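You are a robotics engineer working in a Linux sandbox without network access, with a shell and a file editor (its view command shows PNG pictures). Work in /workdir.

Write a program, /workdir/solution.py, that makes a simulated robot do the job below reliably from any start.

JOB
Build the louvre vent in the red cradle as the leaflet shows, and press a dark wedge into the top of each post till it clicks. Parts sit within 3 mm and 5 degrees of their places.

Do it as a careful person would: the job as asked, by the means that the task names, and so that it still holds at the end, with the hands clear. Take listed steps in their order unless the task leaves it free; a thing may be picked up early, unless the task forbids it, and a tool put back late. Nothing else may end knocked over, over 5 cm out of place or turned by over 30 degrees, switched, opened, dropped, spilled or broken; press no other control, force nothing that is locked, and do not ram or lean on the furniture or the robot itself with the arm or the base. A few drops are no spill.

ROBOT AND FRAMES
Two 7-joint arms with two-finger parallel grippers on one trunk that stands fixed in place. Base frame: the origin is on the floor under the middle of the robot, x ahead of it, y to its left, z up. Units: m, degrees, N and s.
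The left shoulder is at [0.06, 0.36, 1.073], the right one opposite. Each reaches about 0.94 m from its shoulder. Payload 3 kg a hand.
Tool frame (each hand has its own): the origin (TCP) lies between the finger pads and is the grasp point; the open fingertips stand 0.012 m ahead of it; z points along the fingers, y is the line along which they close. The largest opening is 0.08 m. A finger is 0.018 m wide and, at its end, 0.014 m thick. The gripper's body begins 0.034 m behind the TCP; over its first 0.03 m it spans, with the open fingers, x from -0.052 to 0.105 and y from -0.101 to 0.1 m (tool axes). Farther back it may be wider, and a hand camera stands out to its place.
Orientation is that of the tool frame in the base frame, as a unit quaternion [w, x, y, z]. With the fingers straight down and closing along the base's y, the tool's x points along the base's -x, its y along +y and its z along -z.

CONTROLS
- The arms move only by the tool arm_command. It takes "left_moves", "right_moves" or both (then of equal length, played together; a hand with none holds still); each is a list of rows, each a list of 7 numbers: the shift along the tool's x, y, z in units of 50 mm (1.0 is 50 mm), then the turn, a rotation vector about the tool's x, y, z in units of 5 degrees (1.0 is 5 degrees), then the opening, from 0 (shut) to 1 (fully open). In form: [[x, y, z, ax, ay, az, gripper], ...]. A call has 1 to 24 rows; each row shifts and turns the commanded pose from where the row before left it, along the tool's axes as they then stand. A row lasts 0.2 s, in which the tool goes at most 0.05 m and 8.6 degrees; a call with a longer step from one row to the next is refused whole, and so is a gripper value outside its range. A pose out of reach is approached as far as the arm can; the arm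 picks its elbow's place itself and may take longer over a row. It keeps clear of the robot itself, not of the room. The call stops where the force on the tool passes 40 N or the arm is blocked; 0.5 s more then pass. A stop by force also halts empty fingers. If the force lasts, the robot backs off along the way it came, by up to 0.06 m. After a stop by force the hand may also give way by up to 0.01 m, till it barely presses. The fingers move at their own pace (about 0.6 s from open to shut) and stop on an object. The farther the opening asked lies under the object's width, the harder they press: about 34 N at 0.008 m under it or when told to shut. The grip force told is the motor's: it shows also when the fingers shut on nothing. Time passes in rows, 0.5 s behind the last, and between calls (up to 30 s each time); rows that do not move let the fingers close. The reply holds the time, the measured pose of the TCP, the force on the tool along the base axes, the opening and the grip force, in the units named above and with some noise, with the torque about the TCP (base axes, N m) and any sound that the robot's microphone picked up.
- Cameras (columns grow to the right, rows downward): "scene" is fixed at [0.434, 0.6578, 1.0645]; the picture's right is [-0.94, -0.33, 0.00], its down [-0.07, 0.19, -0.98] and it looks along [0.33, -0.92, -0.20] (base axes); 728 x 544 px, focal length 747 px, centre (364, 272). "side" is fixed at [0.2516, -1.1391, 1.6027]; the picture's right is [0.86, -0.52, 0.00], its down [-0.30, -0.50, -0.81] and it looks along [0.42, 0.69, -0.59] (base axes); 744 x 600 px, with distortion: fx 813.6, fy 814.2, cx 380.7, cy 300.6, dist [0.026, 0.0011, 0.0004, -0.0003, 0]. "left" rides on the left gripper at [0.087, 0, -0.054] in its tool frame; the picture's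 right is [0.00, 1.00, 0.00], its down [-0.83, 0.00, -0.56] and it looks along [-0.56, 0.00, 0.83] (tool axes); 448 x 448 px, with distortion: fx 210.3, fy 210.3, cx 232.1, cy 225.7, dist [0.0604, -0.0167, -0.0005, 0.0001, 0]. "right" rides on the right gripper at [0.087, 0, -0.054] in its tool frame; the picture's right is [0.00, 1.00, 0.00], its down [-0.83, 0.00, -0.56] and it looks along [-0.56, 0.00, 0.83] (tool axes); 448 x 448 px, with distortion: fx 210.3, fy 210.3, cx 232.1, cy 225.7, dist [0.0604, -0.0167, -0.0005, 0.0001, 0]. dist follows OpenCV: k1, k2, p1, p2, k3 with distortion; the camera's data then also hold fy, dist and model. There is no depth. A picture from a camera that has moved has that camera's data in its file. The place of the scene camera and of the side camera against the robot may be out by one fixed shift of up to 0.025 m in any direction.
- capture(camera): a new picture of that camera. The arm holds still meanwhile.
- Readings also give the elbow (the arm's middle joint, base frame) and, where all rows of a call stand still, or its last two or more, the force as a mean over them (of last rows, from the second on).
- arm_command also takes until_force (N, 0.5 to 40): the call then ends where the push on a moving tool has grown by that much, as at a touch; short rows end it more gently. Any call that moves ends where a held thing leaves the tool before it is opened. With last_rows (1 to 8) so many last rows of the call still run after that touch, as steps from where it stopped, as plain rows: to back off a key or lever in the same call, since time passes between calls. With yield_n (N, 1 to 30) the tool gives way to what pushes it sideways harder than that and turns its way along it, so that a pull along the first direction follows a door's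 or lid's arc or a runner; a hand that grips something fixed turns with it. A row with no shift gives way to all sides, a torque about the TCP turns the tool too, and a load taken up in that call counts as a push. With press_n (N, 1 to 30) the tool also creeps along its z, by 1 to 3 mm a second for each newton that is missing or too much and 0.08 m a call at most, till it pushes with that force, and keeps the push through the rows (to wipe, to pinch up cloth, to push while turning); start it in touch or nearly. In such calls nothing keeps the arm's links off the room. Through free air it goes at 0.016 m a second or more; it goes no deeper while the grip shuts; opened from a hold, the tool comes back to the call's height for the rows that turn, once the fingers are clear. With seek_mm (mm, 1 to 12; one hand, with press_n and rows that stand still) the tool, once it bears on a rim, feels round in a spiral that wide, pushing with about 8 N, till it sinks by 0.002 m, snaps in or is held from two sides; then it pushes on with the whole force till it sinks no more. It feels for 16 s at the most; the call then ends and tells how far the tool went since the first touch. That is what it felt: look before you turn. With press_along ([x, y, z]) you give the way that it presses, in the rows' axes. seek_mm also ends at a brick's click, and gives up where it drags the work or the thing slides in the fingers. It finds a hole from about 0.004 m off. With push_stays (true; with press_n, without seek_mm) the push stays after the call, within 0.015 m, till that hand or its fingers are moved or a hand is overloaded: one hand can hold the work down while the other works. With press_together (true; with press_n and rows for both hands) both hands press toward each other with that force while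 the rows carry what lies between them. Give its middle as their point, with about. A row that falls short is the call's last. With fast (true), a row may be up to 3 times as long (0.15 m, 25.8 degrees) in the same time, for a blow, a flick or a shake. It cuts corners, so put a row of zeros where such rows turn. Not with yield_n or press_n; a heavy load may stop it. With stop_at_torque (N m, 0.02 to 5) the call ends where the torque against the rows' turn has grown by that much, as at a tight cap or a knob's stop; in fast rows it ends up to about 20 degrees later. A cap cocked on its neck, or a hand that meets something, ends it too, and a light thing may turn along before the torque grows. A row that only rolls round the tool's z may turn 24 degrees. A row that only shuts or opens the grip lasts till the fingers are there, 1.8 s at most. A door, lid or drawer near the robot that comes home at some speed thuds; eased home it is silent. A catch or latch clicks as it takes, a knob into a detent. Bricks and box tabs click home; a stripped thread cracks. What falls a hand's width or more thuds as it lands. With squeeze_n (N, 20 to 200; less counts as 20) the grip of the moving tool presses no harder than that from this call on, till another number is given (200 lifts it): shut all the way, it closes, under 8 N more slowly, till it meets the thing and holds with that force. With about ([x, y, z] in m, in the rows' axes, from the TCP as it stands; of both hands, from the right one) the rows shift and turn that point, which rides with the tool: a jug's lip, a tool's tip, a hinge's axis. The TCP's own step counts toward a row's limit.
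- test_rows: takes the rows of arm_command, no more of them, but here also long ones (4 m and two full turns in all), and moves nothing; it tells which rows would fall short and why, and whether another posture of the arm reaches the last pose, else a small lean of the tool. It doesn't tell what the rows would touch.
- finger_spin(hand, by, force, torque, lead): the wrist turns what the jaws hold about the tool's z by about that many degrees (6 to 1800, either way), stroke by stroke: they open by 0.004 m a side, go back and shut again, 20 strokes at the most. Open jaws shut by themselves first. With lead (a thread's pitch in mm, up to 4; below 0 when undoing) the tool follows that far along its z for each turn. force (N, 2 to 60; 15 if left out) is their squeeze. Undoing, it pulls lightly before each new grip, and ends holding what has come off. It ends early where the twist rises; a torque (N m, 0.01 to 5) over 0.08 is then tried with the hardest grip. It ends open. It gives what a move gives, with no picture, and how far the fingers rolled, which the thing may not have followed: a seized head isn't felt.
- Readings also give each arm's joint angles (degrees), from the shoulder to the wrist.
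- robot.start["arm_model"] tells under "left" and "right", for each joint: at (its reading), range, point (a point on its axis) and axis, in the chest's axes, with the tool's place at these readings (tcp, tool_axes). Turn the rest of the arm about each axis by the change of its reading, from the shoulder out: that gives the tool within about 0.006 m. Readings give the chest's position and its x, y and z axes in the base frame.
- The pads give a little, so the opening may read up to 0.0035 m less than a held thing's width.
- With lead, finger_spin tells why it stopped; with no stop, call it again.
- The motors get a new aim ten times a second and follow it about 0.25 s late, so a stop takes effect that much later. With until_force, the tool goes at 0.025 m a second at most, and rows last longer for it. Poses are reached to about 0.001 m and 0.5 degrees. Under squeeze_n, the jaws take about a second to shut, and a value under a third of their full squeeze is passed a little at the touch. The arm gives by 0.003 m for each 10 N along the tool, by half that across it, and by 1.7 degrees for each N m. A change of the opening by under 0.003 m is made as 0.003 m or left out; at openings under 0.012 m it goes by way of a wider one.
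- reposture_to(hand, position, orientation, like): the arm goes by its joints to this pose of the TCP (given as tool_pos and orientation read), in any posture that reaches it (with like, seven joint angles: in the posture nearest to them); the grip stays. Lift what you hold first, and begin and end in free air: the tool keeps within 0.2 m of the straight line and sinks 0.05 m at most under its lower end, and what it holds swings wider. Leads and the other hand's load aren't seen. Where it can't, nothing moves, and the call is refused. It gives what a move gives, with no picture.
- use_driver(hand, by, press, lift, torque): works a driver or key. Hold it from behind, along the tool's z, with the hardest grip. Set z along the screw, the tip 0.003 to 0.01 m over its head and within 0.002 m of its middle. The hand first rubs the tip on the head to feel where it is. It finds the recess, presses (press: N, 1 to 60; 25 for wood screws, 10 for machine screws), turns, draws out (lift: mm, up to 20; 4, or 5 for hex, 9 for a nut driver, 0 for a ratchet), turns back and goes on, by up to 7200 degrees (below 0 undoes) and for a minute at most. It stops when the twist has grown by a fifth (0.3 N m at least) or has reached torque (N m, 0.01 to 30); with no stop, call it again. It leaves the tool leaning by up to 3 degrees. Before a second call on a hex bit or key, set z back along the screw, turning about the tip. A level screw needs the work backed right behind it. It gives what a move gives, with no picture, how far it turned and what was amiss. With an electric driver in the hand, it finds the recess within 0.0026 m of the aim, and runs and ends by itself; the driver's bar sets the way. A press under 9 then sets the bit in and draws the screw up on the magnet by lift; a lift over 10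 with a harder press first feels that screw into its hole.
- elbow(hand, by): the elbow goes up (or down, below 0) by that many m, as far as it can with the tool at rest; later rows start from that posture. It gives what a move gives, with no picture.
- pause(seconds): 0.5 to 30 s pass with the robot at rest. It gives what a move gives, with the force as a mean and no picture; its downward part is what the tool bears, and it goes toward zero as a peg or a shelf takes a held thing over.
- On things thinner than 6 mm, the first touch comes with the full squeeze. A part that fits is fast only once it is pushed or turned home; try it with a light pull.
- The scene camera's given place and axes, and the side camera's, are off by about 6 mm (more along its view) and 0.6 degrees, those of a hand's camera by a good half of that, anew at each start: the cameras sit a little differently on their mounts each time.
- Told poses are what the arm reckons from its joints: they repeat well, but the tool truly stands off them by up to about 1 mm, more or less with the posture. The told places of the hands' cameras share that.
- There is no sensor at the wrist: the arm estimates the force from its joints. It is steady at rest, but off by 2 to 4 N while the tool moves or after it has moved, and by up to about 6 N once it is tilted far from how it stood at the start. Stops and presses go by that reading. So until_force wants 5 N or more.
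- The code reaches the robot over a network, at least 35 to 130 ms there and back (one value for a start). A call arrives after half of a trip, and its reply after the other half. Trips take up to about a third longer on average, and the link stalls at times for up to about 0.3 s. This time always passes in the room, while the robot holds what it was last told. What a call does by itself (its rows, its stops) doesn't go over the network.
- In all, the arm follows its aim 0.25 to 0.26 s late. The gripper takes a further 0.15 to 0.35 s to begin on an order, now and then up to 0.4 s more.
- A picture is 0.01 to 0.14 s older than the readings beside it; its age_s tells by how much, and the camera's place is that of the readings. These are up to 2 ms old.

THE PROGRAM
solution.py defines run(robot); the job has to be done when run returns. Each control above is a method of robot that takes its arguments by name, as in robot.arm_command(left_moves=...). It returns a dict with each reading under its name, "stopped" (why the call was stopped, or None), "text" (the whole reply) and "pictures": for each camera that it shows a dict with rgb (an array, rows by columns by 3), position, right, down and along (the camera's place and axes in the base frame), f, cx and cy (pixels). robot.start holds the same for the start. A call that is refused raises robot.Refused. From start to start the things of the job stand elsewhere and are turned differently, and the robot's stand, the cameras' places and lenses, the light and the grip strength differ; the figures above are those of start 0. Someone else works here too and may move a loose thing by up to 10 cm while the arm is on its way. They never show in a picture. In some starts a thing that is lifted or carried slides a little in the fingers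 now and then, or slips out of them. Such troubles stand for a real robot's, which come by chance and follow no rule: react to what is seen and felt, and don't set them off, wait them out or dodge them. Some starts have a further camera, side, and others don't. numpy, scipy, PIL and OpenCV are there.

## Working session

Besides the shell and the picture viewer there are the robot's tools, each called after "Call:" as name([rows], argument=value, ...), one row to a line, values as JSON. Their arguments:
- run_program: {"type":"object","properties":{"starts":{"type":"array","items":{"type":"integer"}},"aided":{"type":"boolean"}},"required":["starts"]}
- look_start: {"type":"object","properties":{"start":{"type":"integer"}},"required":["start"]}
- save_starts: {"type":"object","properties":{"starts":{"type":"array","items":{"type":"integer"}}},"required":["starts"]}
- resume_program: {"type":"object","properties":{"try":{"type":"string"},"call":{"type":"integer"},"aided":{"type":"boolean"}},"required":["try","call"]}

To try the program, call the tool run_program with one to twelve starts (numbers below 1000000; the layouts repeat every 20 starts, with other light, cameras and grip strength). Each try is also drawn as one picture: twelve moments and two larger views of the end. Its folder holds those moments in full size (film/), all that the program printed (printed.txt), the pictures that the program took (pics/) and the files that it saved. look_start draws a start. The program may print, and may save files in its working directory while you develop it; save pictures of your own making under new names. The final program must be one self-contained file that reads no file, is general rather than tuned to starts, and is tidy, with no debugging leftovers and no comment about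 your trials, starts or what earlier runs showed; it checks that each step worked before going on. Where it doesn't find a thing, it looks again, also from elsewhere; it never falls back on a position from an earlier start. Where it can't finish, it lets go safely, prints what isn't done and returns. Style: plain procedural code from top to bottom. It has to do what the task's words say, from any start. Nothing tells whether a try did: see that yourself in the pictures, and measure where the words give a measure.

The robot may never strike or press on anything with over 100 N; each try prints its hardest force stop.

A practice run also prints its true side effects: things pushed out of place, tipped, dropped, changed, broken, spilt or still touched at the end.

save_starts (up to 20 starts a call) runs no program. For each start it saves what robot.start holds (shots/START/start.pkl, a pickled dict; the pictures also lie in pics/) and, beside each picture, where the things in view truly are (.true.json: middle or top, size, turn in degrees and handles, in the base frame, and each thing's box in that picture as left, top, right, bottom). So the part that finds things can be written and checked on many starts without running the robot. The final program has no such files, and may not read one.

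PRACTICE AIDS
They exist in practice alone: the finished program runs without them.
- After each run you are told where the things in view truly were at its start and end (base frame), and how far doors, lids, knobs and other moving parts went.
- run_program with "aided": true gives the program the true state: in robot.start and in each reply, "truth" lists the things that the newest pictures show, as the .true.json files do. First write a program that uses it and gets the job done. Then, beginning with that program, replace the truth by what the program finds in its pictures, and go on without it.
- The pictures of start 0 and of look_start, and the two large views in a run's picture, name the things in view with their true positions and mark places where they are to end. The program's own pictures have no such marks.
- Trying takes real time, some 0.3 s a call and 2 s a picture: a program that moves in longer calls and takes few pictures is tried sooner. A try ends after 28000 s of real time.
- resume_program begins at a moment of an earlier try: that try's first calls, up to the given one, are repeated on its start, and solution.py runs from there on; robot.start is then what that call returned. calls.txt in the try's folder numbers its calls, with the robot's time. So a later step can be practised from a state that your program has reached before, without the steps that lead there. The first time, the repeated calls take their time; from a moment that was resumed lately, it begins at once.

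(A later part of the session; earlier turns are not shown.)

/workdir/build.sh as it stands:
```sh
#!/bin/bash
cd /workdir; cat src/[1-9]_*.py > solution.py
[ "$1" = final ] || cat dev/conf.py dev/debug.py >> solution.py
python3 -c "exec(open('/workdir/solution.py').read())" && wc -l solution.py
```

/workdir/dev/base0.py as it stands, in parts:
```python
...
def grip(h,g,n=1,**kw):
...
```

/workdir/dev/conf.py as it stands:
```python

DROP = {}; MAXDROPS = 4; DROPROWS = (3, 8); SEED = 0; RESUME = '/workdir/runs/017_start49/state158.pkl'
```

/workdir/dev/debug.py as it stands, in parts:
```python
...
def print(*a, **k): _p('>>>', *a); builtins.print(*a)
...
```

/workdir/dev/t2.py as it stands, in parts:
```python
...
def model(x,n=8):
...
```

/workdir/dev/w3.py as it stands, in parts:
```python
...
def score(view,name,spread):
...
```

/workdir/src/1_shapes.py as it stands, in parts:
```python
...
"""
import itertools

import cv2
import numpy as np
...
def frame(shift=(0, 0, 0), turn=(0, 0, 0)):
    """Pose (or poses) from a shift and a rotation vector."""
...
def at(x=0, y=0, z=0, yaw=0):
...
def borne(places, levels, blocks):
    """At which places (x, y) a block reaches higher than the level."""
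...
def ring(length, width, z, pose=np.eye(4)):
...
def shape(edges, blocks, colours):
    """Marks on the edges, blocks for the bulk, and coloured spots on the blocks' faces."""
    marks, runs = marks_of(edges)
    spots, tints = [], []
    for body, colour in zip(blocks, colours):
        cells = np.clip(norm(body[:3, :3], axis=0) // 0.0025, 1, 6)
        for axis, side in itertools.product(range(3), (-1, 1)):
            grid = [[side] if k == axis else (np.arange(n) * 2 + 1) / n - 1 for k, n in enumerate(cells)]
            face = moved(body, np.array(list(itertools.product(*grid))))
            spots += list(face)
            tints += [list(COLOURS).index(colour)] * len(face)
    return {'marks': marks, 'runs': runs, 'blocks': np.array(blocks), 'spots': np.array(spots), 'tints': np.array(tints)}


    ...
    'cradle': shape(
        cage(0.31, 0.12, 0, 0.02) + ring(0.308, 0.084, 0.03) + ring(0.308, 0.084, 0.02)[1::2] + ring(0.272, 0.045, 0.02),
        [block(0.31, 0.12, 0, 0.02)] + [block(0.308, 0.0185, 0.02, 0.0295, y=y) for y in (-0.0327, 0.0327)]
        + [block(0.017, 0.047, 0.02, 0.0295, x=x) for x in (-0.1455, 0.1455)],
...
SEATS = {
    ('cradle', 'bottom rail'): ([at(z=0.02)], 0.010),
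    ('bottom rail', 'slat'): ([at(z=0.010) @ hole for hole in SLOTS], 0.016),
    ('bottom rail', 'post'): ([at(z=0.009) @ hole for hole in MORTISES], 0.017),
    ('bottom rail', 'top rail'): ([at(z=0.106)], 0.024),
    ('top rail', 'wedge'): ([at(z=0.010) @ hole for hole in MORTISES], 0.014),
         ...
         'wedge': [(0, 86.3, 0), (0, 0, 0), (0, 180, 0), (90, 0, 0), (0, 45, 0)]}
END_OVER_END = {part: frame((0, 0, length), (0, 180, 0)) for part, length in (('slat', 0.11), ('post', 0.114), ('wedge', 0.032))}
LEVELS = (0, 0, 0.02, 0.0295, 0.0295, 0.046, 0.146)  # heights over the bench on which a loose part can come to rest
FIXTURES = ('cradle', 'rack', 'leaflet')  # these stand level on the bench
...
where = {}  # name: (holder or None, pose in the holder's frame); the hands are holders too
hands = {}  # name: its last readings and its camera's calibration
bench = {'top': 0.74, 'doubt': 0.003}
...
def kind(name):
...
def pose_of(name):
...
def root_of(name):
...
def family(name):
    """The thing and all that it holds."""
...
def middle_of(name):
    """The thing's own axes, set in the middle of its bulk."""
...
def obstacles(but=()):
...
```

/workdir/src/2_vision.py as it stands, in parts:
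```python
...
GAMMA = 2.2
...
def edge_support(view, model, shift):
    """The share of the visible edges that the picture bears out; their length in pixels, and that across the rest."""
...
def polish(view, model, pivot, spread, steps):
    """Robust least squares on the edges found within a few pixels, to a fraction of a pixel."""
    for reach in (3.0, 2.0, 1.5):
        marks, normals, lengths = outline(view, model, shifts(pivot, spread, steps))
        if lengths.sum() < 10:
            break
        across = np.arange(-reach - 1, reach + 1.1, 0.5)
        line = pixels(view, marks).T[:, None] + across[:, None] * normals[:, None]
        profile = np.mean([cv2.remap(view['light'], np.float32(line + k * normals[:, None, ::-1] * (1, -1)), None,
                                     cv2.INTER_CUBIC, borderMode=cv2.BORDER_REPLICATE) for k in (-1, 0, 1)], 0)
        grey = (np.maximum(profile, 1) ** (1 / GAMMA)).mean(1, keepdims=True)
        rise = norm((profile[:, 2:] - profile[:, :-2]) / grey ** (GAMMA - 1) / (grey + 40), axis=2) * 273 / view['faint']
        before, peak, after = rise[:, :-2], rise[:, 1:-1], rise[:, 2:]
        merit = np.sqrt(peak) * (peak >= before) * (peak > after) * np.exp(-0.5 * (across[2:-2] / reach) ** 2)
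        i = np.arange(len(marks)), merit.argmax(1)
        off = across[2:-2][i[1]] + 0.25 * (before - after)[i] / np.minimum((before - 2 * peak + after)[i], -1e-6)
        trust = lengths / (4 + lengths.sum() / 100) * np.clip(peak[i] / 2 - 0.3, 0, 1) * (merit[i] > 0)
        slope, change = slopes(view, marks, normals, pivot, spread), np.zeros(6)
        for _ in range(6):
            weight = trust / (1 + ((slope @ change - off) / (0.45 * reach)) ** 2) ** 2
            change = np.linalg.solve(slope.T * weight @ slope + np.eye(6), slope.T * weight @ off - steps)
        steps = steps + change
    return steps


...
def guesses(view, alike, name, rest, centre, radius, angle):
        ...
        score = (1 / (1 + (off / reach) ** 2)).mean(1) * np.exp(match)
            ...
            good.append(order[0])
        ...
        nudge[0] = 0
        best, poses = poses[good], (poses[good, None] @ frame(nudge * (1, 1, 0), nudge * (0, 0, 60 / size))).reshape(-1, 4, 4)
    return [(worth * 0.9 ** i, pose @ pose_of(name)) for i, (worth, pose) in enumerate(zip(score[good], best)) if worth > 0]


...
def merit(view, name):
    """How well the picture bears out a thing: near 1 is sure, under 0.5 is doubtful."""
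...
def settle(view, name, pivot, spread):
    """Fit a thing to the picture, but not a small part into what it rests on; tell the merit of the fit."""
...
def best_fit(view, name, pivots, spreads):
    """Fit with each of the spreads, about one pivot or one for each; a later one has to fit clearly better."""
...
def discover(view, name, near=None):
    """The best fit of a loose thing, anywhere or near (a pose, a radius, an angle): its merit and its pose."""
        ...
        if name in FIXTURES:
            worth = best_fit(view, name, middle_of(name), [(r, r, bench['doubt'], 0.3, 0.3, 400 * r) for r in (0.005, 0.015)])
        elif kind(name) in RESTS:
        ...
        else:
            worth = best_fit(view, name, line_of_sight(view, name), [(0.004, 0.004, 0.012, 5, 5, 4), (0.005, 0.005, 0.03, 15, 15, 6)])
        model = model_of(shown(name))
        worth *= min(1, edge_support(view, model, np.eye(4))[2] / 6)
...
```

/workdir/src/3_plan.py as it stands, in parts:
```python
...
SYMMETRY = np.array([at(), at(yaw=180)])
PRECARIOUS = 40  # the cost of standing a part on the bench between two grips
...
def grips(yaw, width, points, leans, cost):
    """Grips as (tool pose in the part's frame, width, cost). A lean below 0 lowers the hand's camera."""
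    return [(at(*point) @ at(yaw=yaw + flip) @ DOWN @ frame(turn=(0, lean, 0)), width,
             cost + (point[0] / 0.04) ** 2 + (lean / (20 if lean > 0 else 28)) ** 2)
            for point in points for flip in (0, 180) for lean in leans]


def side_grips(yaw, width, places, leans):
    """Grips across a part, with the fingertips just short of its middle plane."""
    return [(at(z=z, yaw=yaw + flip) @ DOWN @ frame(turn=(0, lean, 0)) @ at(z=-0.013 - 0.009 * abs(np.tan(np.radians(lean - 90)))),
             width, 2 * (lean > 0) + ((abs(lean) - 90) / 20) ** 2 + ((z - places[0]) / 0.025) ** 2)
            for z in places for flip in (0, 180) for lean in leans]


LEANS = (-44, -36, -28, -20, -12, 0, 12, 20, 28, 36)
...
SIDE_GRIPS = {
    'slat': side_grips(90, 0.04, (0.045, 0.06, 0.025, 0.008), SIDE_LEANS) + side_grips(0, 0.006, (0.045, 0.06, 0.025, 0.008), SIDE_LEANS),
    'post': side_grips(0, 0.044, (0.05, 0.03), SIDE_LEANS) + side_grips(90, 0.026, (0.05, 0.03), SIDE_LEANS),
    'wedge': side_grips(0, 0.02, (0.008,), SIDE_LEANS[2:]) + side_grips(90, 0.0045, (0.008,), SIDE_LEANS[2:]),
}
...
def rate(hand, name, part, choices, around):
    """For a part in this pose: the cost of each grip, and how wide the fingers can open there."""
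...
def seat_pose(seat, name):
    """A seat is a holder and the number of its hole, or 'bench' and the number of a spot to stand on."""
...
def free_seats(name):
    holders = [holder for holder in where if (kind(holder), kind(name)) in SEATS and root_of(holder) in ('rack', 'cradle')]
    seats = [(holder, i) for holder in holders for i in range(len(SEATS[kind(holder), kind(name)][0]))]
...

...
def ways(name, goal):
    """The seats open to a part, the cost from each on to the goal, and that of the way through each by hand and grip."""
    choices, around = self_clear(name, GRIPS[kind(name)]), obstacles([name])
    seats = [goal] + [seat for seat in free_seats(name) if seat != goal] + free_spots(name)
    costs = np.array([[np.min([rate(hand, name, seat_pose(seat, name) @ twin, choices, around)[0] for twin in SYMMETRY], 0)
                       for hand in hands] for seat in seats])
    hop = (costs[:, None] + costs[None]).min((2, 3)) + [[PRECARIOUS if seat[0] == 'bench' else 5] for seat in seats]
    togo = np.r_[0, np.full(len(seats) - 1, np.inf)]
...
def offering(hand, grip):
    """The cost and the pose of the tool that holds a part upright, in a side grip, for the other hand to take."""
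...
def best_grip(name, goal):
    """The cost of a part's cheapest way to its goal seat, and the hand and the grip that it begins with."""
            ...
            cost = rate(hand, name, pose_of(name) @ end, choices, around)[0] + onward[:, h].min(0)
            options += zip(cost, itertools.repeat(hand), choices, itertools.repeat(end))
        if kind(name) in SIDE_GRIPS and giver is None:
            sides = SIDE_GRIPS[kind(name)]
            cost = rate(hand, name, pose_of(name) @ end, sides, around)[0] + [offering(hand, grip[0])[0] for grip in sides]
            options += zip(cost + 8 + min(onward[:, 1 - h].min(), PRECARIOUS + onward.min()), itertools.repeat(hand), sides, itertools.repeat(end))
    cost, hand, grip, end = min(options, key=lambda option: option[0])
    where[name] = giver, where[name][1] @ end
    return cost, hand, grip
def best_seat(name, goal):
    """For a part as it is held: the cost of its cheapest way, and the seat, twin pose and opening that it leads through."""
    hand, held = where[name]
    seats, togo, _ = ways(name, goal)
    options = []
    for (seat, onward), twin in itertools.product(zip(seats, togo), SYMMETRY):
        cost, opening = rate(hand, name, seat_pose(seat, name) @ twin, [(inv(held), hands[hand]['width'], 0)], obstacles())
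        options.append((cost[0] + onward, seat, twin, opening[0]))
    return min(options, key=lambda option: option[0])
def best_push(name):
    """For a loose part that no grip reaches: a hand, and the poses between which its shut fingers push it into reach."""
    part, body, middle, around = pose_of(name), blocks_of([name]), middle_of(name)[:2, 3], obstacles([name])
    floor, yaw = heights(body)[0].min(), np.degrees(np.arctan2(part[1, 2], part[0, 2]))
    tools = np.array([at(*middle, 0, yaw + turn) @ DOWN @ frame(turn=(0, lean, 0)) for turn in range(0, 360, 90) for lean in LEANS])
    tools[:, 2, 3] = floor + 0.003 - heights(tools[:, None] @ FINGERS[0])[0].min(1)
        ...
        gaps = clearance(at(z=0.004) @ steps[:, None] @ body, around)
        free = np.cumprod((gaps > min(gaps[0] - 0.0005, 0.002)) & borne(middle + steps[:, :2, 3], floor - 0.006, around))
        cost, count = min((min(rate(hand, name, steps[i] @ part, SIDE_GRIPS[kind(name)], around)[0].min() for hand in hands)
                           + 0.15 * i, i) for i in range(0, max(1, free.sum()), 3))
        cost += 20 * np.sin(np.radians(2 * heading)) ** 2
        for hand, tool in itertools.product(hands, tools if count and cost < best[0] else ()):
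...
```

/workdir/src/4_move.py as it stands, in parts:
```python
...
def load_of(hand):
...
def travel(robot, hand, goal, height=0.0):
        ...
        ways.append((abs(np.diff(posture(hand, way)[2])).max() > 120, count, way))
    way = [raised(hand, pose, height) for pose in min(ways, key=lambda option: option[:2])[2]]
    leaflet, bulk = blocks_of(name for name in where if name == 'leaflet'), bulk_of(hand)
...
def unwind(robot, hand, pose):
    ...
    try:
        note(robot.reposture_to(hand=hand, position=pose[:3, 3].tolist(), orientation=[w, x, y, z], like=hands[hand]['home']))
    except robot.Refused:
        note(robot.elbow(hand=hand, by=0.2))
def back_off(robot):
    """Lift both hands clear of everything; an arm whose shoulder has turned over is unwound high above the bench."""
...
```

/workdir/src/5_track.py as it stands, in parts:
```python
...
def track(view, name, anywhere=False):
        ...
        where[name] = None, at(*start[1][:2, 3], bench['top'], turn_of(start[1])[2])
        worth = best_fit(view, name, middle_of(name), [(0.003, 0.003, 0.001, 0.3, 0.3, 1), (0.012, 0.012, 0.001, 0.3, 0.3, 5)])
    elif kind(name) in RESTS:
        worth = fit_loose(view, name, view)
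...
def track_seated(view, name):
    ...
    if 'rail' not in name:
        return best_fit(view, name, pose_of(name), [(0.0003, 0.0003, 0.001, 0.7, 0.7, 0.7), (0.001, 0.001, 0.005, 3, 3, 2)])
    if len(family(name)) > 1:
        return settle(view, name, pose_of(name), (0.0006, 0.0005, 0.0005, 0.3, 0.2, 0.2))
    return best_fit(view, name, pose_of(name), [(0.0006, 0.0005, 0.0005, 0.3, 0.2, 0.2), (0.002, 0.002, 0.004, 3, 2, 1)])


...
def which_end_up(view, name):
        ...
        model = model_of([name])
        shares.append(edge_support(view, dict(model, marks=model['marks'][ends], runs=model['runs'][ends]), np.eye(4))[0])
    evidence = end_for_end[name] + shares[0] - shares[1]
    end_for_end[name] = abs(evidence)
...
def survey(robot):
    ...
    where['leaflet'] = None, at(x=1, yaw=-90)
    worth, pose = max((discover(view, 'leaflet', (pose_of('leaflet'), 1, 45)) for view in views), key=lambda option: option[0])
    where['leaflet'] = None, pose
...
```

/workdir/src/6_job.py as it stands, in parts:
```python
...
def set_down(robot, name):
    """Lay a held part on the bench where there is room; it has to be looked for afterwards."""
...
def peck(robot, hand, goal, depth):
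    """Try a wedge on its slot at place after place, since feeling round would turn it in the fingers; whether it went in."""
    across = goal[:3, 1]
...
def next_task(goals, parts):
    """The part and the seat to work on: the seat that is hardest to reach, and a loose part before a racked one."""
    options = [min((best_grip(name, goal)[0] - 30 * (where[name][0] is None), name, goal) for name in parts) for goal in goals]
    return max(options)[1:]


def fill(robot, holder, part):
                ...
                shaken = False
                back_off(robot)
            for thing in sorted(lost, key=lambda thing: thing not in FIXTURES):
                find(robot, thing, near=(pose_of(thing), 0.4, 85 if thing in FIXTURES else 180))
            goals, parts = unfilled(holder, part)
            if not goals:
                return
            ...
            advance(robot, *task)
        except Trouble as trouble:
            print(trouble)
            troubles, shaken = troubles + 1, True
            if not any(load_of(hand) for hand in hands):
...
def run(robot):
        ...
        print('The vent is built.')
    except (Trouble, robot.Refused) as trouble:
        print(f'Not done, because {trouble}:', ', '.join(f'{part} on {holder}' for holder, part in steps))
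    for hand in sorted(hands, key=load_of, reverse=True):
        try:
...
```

```bash
cd /workdir && cp -r src /tmp/src_before_tidy && python3 - <<'EOF'
import glob
S={f:open(f).read() for f in sorted(glob.glob('src/*.py'))}
def R(a,b):
    hits=[f for f in S if a in S[f]]
    assert len(hits)==1 and S[hits[0]].count(a)==1,(a,hits)
    S[hits[0]]=S[hits[0]].replace(a,b)
R("import itertools\n","import itertools\nfrom operator import itemgetter\n")
R("""    return {'marks': marks, 'runs': runs, 'blocks': np.array(blocks), 'spots': np.array(spots), 'tints': np.array(tints)}""",
"""    return {'marks': marks, 'runs': runs, 'blocks': np.array(blocks),
            'spots': np.array(spots), 'tints': np.array(tints)}""")
R("""ring(0.308, 0.084, 0.02)[1::2] + ring(0.272, 0.045, 0.02),""","""ring(0.308, 0.084, 0.02)[1::2]
        + ring(0.272, 0.045, 0.02),""")
R("""END_OVER_END = {part: frame((0, 0, length), (0, 180, 0)) for part, length in""","""END_OVER_END = {part: frame((0, 0, length), (0, 180, 0))
                for part, length in""")
R("""        rise = norm((profile[:, 2:] - profile[:, :-2]) / grey ** (GAMMA - 1) / (grey + 40), axis=2) * 273 / view['faint']
""","""        rise = (profile[:, 2:] - profile[:, :-2]) / grey ** (GAMMA - 1) / (grey + 40)
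        rise = norm(rise, axis=2) * 273 / view['faint']
""")
R("""        merit = np.sqrt(peak)""","""        appeal = np.sqrt(peak)""")
R("i = np.arange(len(marks)), merit.argmax(1)","i = np.arange(len(marks)), appeal.argmax(1)")
R("* (merit[i] > 0)","* (appeal[i] > 0)")
R("""        best, poses = poses[good], (poses[good, None] @ frame(nudge * (1, 1, 0), nudge * (0, 0, 60 / size))).reshape(-1, 4, 4)
    return [(worth * 0.9 ** i, pose @ pose_of(name)) for i, (worth, pose) in enumerate(zip(score[good], best)) if worth > 0]
""","""        best = poses[good]
        poses = (best[:, None] @ frame(nudge * (1, 1, 0), nudge * (0, 0, 60 / size))).reshape(-1, 4, 4)
    return [(worth * 0.9 ** i, best[i] @ pose_of(name)) for i, worth in enumerate(score[good]) if worth > 0]
""")
R("""            worth = best_fit(view, name, middle_of(name), [(r, r, bench['doubt'], 0.3, 0.3, 400 * r) for r in (0.005, 0.015)])""",
"""            worth = best_fit(view, name, middle_of(name), [(0.005, 0.005, bench['doubt'], 0.3, 0.3, 2),
                                                           (0.015, 0.015, bench['doubt'], 0.3, 0.3, 6)])""")
R("""[(0.004, 0.004, 0.012, 5, 5, 4), (0.005, 0.005, 0.03, 15, 15, 6)])""","""[(0.004, 0.004, 0.012, 5, 5, 4),
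                                                                     (0.005, 0.005, 0.03, 15, 15, 6)])""")
R("""frame(turn=(0, lean, 0)) @ at(z=-0.013 - 0.009 * abs(np.tan(np.radians(lean - 90)))),
""","""frame(turn=(0, lean, 0))
             @ at(z=-0.013 - 0.009 * abs(np.tan(np.radians(lean - 90)))),
""")
R("""SIDE_LEANS) + side_grips(0, 0.006, (0.045""","""SIDE_LEANS)
    + side_grips(0, 0.006, (0.045""")
R("""    holders = [holder for holder in where if (kind(holder), kind(name)) in SEATS and root_of(holder) in ('rack', 'cradle')]""",
"""    holders = [holder for holder in where if (kind(holder), kind(name)) in SEATS and root_of(holder) in FIXTURES]""")
R('''"""The seats open to a part, the cost from each on to the goal, and that of the way through each by hand and grip."""''',
'''"""The seats open to a part, the cost from each on to the goal, and the cost through each by hand and grip."""''')
R("""    costs = np.array([[np.min([rate(hand, name, seat_pose(seat, name) @ twin, choices, around)[0] for twin in SYMMETRY], 0)
                       for hand in hands] for seat in seats])
""","""    costs = np.array([[[rate(hand, name, seat_pose(seat, name) @ twin, choices, around)[0] for twin in SYMMETRY]
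                       for hand in hands] for seat in seats]).min(2)
""")
R("""            options += zip(cost, itertools.repeat(hand), choices, itertools.repeat(end))
""","""            options += [(total, hand, grip, end) for total, grip in zip(cost, choices)]
""")
R("""            cost = rate(hand, name, pose_of(name) @ end, sides, around)[0] + [offering(hand, grip[0])[0] for grip in sides]
            options += zip(cost + 8 + min(onward[:, 1 - h].min(), PRECARIOUS + onward.min()), itertools.repeat(hand), sides, itertools.repeat(end))
""","""            cost = rate(hand, name, pose_of(name) @ end, sides, around)[0]
            cost += 8 + min(onward[:, 1 - h].min(), PRECARIOUS + onward.min())
            options += [(total + offering(hand, grip[0])[0], hand, grip, end) for total, grip in zip(cost, sides)]
""")
R('''"""For a part as it is held: the cost of its cheapest way, and the seat, twin pose and opening that it leads through."""''',
'''"""For a part as it is held: the cost of its cheapest way, and that way's first seat, twin pose and opening."""''')
R("""    options = []
    for (seat, onward), twin in itertools.product(zip(seats, togo), SYMMETRY):
        cost, opening = rate(hand, name, seat_pose(seat, name) @ twin, [(inv(held), hands[hand]['width'], 0)], obstacles())
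""","""    grip, options = (inv(held), hands[hand]['width'], 0), []
    for (seat, onward), twin in itertools.product(zip(seats, togo), SYMMETRY):
        cost, opening = rate(hand, name, seat_pose(seat, name) @ twin, [grip], obstacles())
""")
R('''"""For a loose part that no grip reaches: a hand, and the poses between which its shut fingers push it into reach."""''',
'''"""For a loose part that no grip reaches: a hand, and the poses between which it pushes the part into reach."""''')
R("""frame(turn=(0, lean, 0)) for turn in range(0, 360, 90) for lean in LEANS])""","""frame(turn=(0, lean, 0))
                      for turn in range(0, 360, 90) for lean in LEANS])""")
R("""        free = np.cumprod((gaps > min(gaps[0] - 0.0005, 0.002)) & borne(middle + steps[:, :2, 3], floor - 0.006, around))
        cost, count = min((min(rate(hand, name, steps[i] @ part, SIDE_GRIPS[kind(name)], around)[0].min() for hand in hands)
                           + 0.15 * i, i) for i in range(0, max(1, free.sum()), 3))
""","""        free = (gaps > min(gaps[0] - 0.0005, 0.002)) & borne(middle + steps[:, :2, 3], floor - 0.006, around)
        cost, count = min((rate(hand, name, steps[i] @ part, SIDE_GRIPS[kind(name)], around)[0].min() + 0.15 * i, i)
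                          for i in range(0, max(1, np.cumprod(free).sum()), 3) for hand in hands)
""")
R("""orientation=[w, x, y, z], like=hands[hand]['home']))""","""orientation=[w, x, y, z],
                                like=hands[hand]['home']))""")
R("""[(0.003, 0.003, 0.001, 0.3, 0.3, 1), (0.012, 0.012, 0.001, 0.3, 0.3, 5)])""","""[(0.003, 0.003, 0.001, 0.3, 0.3, 1),
                                                       (0.012, 0.012, 0.001, 0.3, 0.3, 5)])""")
R("""        return best_fit(view, name, pose_of(name), [(0.0003, 0.0003, 0.001, 0.7, 0.7, 0.7), (0.001, 0.001, 0.005, 3, 3, 2)])
    if len(family(name)) > 1:
        return settle(view, name, pose_of(name), (0.0006, 0.0005, 0.0005, 0.3, 0.2, 0.2))
    return best_fit(view, name, pose_of(name), [(0.0006, 0.0005, 0.0005, 0.3, 0.2, 0.2), (0.002, 0.002, 0.004, 3, 2, 1)])
""","""        spreads = [(0.0003, 0.0003, 0.001, 0.7, 0.7, 0.7), (0.001, 0.001, 0.005, 3, 3, 2)]
    elif len(family(name)) > 1:
        spreads = [(0.0006, 0.0005, 0.0005, 0.3, 0.2, 0.2)]
    else:
        spreads = [(0.0006, 0.0005, 0.0005, 0.3, 0.2, 0.2), (0.002, 0.002, 0.004, 3, 2, 1)]
    return best_fit(view, name, pose_of(name), spreads)
""")
R("""        shares.append(edge_support(view, dict(model, marks=model['marks'][ends], runs=model['runs'][ends]), np.eye(4))[0])
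""","""        model.update(marks=model['marks'][ends], runs=model['runs'][ends])
        shares.append(edge_support(view, model, np.eye(4))[0])
""")
R("""    worth, pose = max((discover(view, 'leaflet', (pose_of('leaflet'), 1, 45)) for view in views), key=lambda option: option[0])""",
"""    worth, pose = max((discover(view, 'leaflet', (pose_of('leaflet'), 1, 45)) for view in views), key=lambda option: option[0])""")
R('''"""Try a wedge on its slot at place after place, since feeling round would turn it in the fingers; whether it went in."""''',
'''"""Try a wedge at place after place, since feeling round would turn it in the fingers; whether it went in."""''')
R("""    options = [min((best_grip(name, goal)[0] - 30 * (where[name][0] is None), name, goal) for name in parts) for goal in goals]
    return max(options)[1:]
""","""    return max(min((best_grip(name, goal)[0] - 30 * (where[name][0] is None), name, goal) for name in parts)
               for goal in goals)[1:]
""")
R("""        except Trouble as trouble:
            print(trouble)
            troubles""","""        except (Trouble, robot.Refused) as trouble:
            print(trouble)
            troubles""")
for f in S:
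    for v in('option','pair'):
        S[f]=S[f].replace(f'key=lambda {v}: {v}[0]','key=itemgetter(0)').replace(f'key=lambda {v}: {v}[1]','key=itemgetter(1)')
    S[f]=S[f].replace('key=lambda option: option[:2]','key=itemgetter(0, 1)')
    open(f,'w').write(S[f])
EOF
awk 'length>120{print FILENAME":"FNR": "$0}' src/*.py; ./build.sh final; python3 dev/s1.py; sed -n '/^def advance/,/^# ---/p' src/6_job.py
```

```text
1551 solution.py
017_start49 slat 5 [0.8237 -0.0784 0.7407|89.9 5.4 5.4] {'slat 5'}
0.3955080509185791 ('right', '[0.8327 -0.1528 0.7542|-178.0 -10.8 -18.7]', '[0.8194 -0.0436 0.7542|-178.0 -10.8 -18.7]')
019_start57 slat 5 [0.8168 0.0108 0.7406|89.4 13.5 13.5] {'slat 5'}
0.750251293182373 None
0.8929062436144068 [0.7707 -0.2489 0.7687|-0.7 0.7 178.9]
162 0.8331674008895996 [0.0001 -0.0030 0.0006|-1.5 -0.2 9.8]
164 0.5851718224430825 [-0.0000 0.0001 0.0000|0.1 -0.0 0.0]
169 0.7741014736649646 [0.0000 -0.0007 0.0000|-0.3 -0.0 -0.0]
184 0.6977152306193192 [0.0002 -0.0003 0.0000|-0.1 -0.1 0.0]
def advance(robot, name, goal):
    """Do the next thing that brings a part nearer to its goal seat."""
    if where[name][0] in hands:
        cost, seat, twin, opening = best_seat(name, goal)
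        if np.isfinite(cost):
            if insert(robot, name, seat, twin, seat == goal):
                release(robot, name, seat, twin, opening)
            return
        if kind(name) in SIDE_GRIPS and inv(where[name][1])[2, 2] > -0.6:
            hold_out(robot, name)
    cost, hand, grip = best_grip(name, goal)
    if np.isfinite(cost):
        return pick(robot, name, hand, grip)
    if where[name][0] in hands:
        set_down(robot, name)
    elif where[name][0] is None and kind(name) in SIDE_GRIPS and (plan := best_push(name)):
        return push(robot, name, *plan)
    elif detour := goal[0] != 'bench' and room_for(name, goal):
        for _ in range(5):
            if where[detour[0]][0] is not None:
                advance(robot, *detour)
        return
    if where[name][0] is None:
        lose(name)
    raise Trouble(f'no arm can bring the {kind(name)} to its seat')


# ---------------------------------------------------------------- the job
```

```bash
cd /workdir && python3 - <<'EOF'
s=open('src/6_job.py').read()
s=s.replace("""                back_off(robot)
            for thing in sorted(lost""","""                back_off(robot)
            for name in load_of('left') + load_of('right'):
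                if name != task[0]:
                    set_down(robot, name)
            for thing in sorted(lost""")
open('src/6_job.py','w').write(s)
EOF
echo "
DROP = {}; MAXDROPS = 4; DROPROWS = (3, 8); SEED = 0; RESUME = None" > dev/conf.py; ./build.sh
```

```text
1657 solution.py
```

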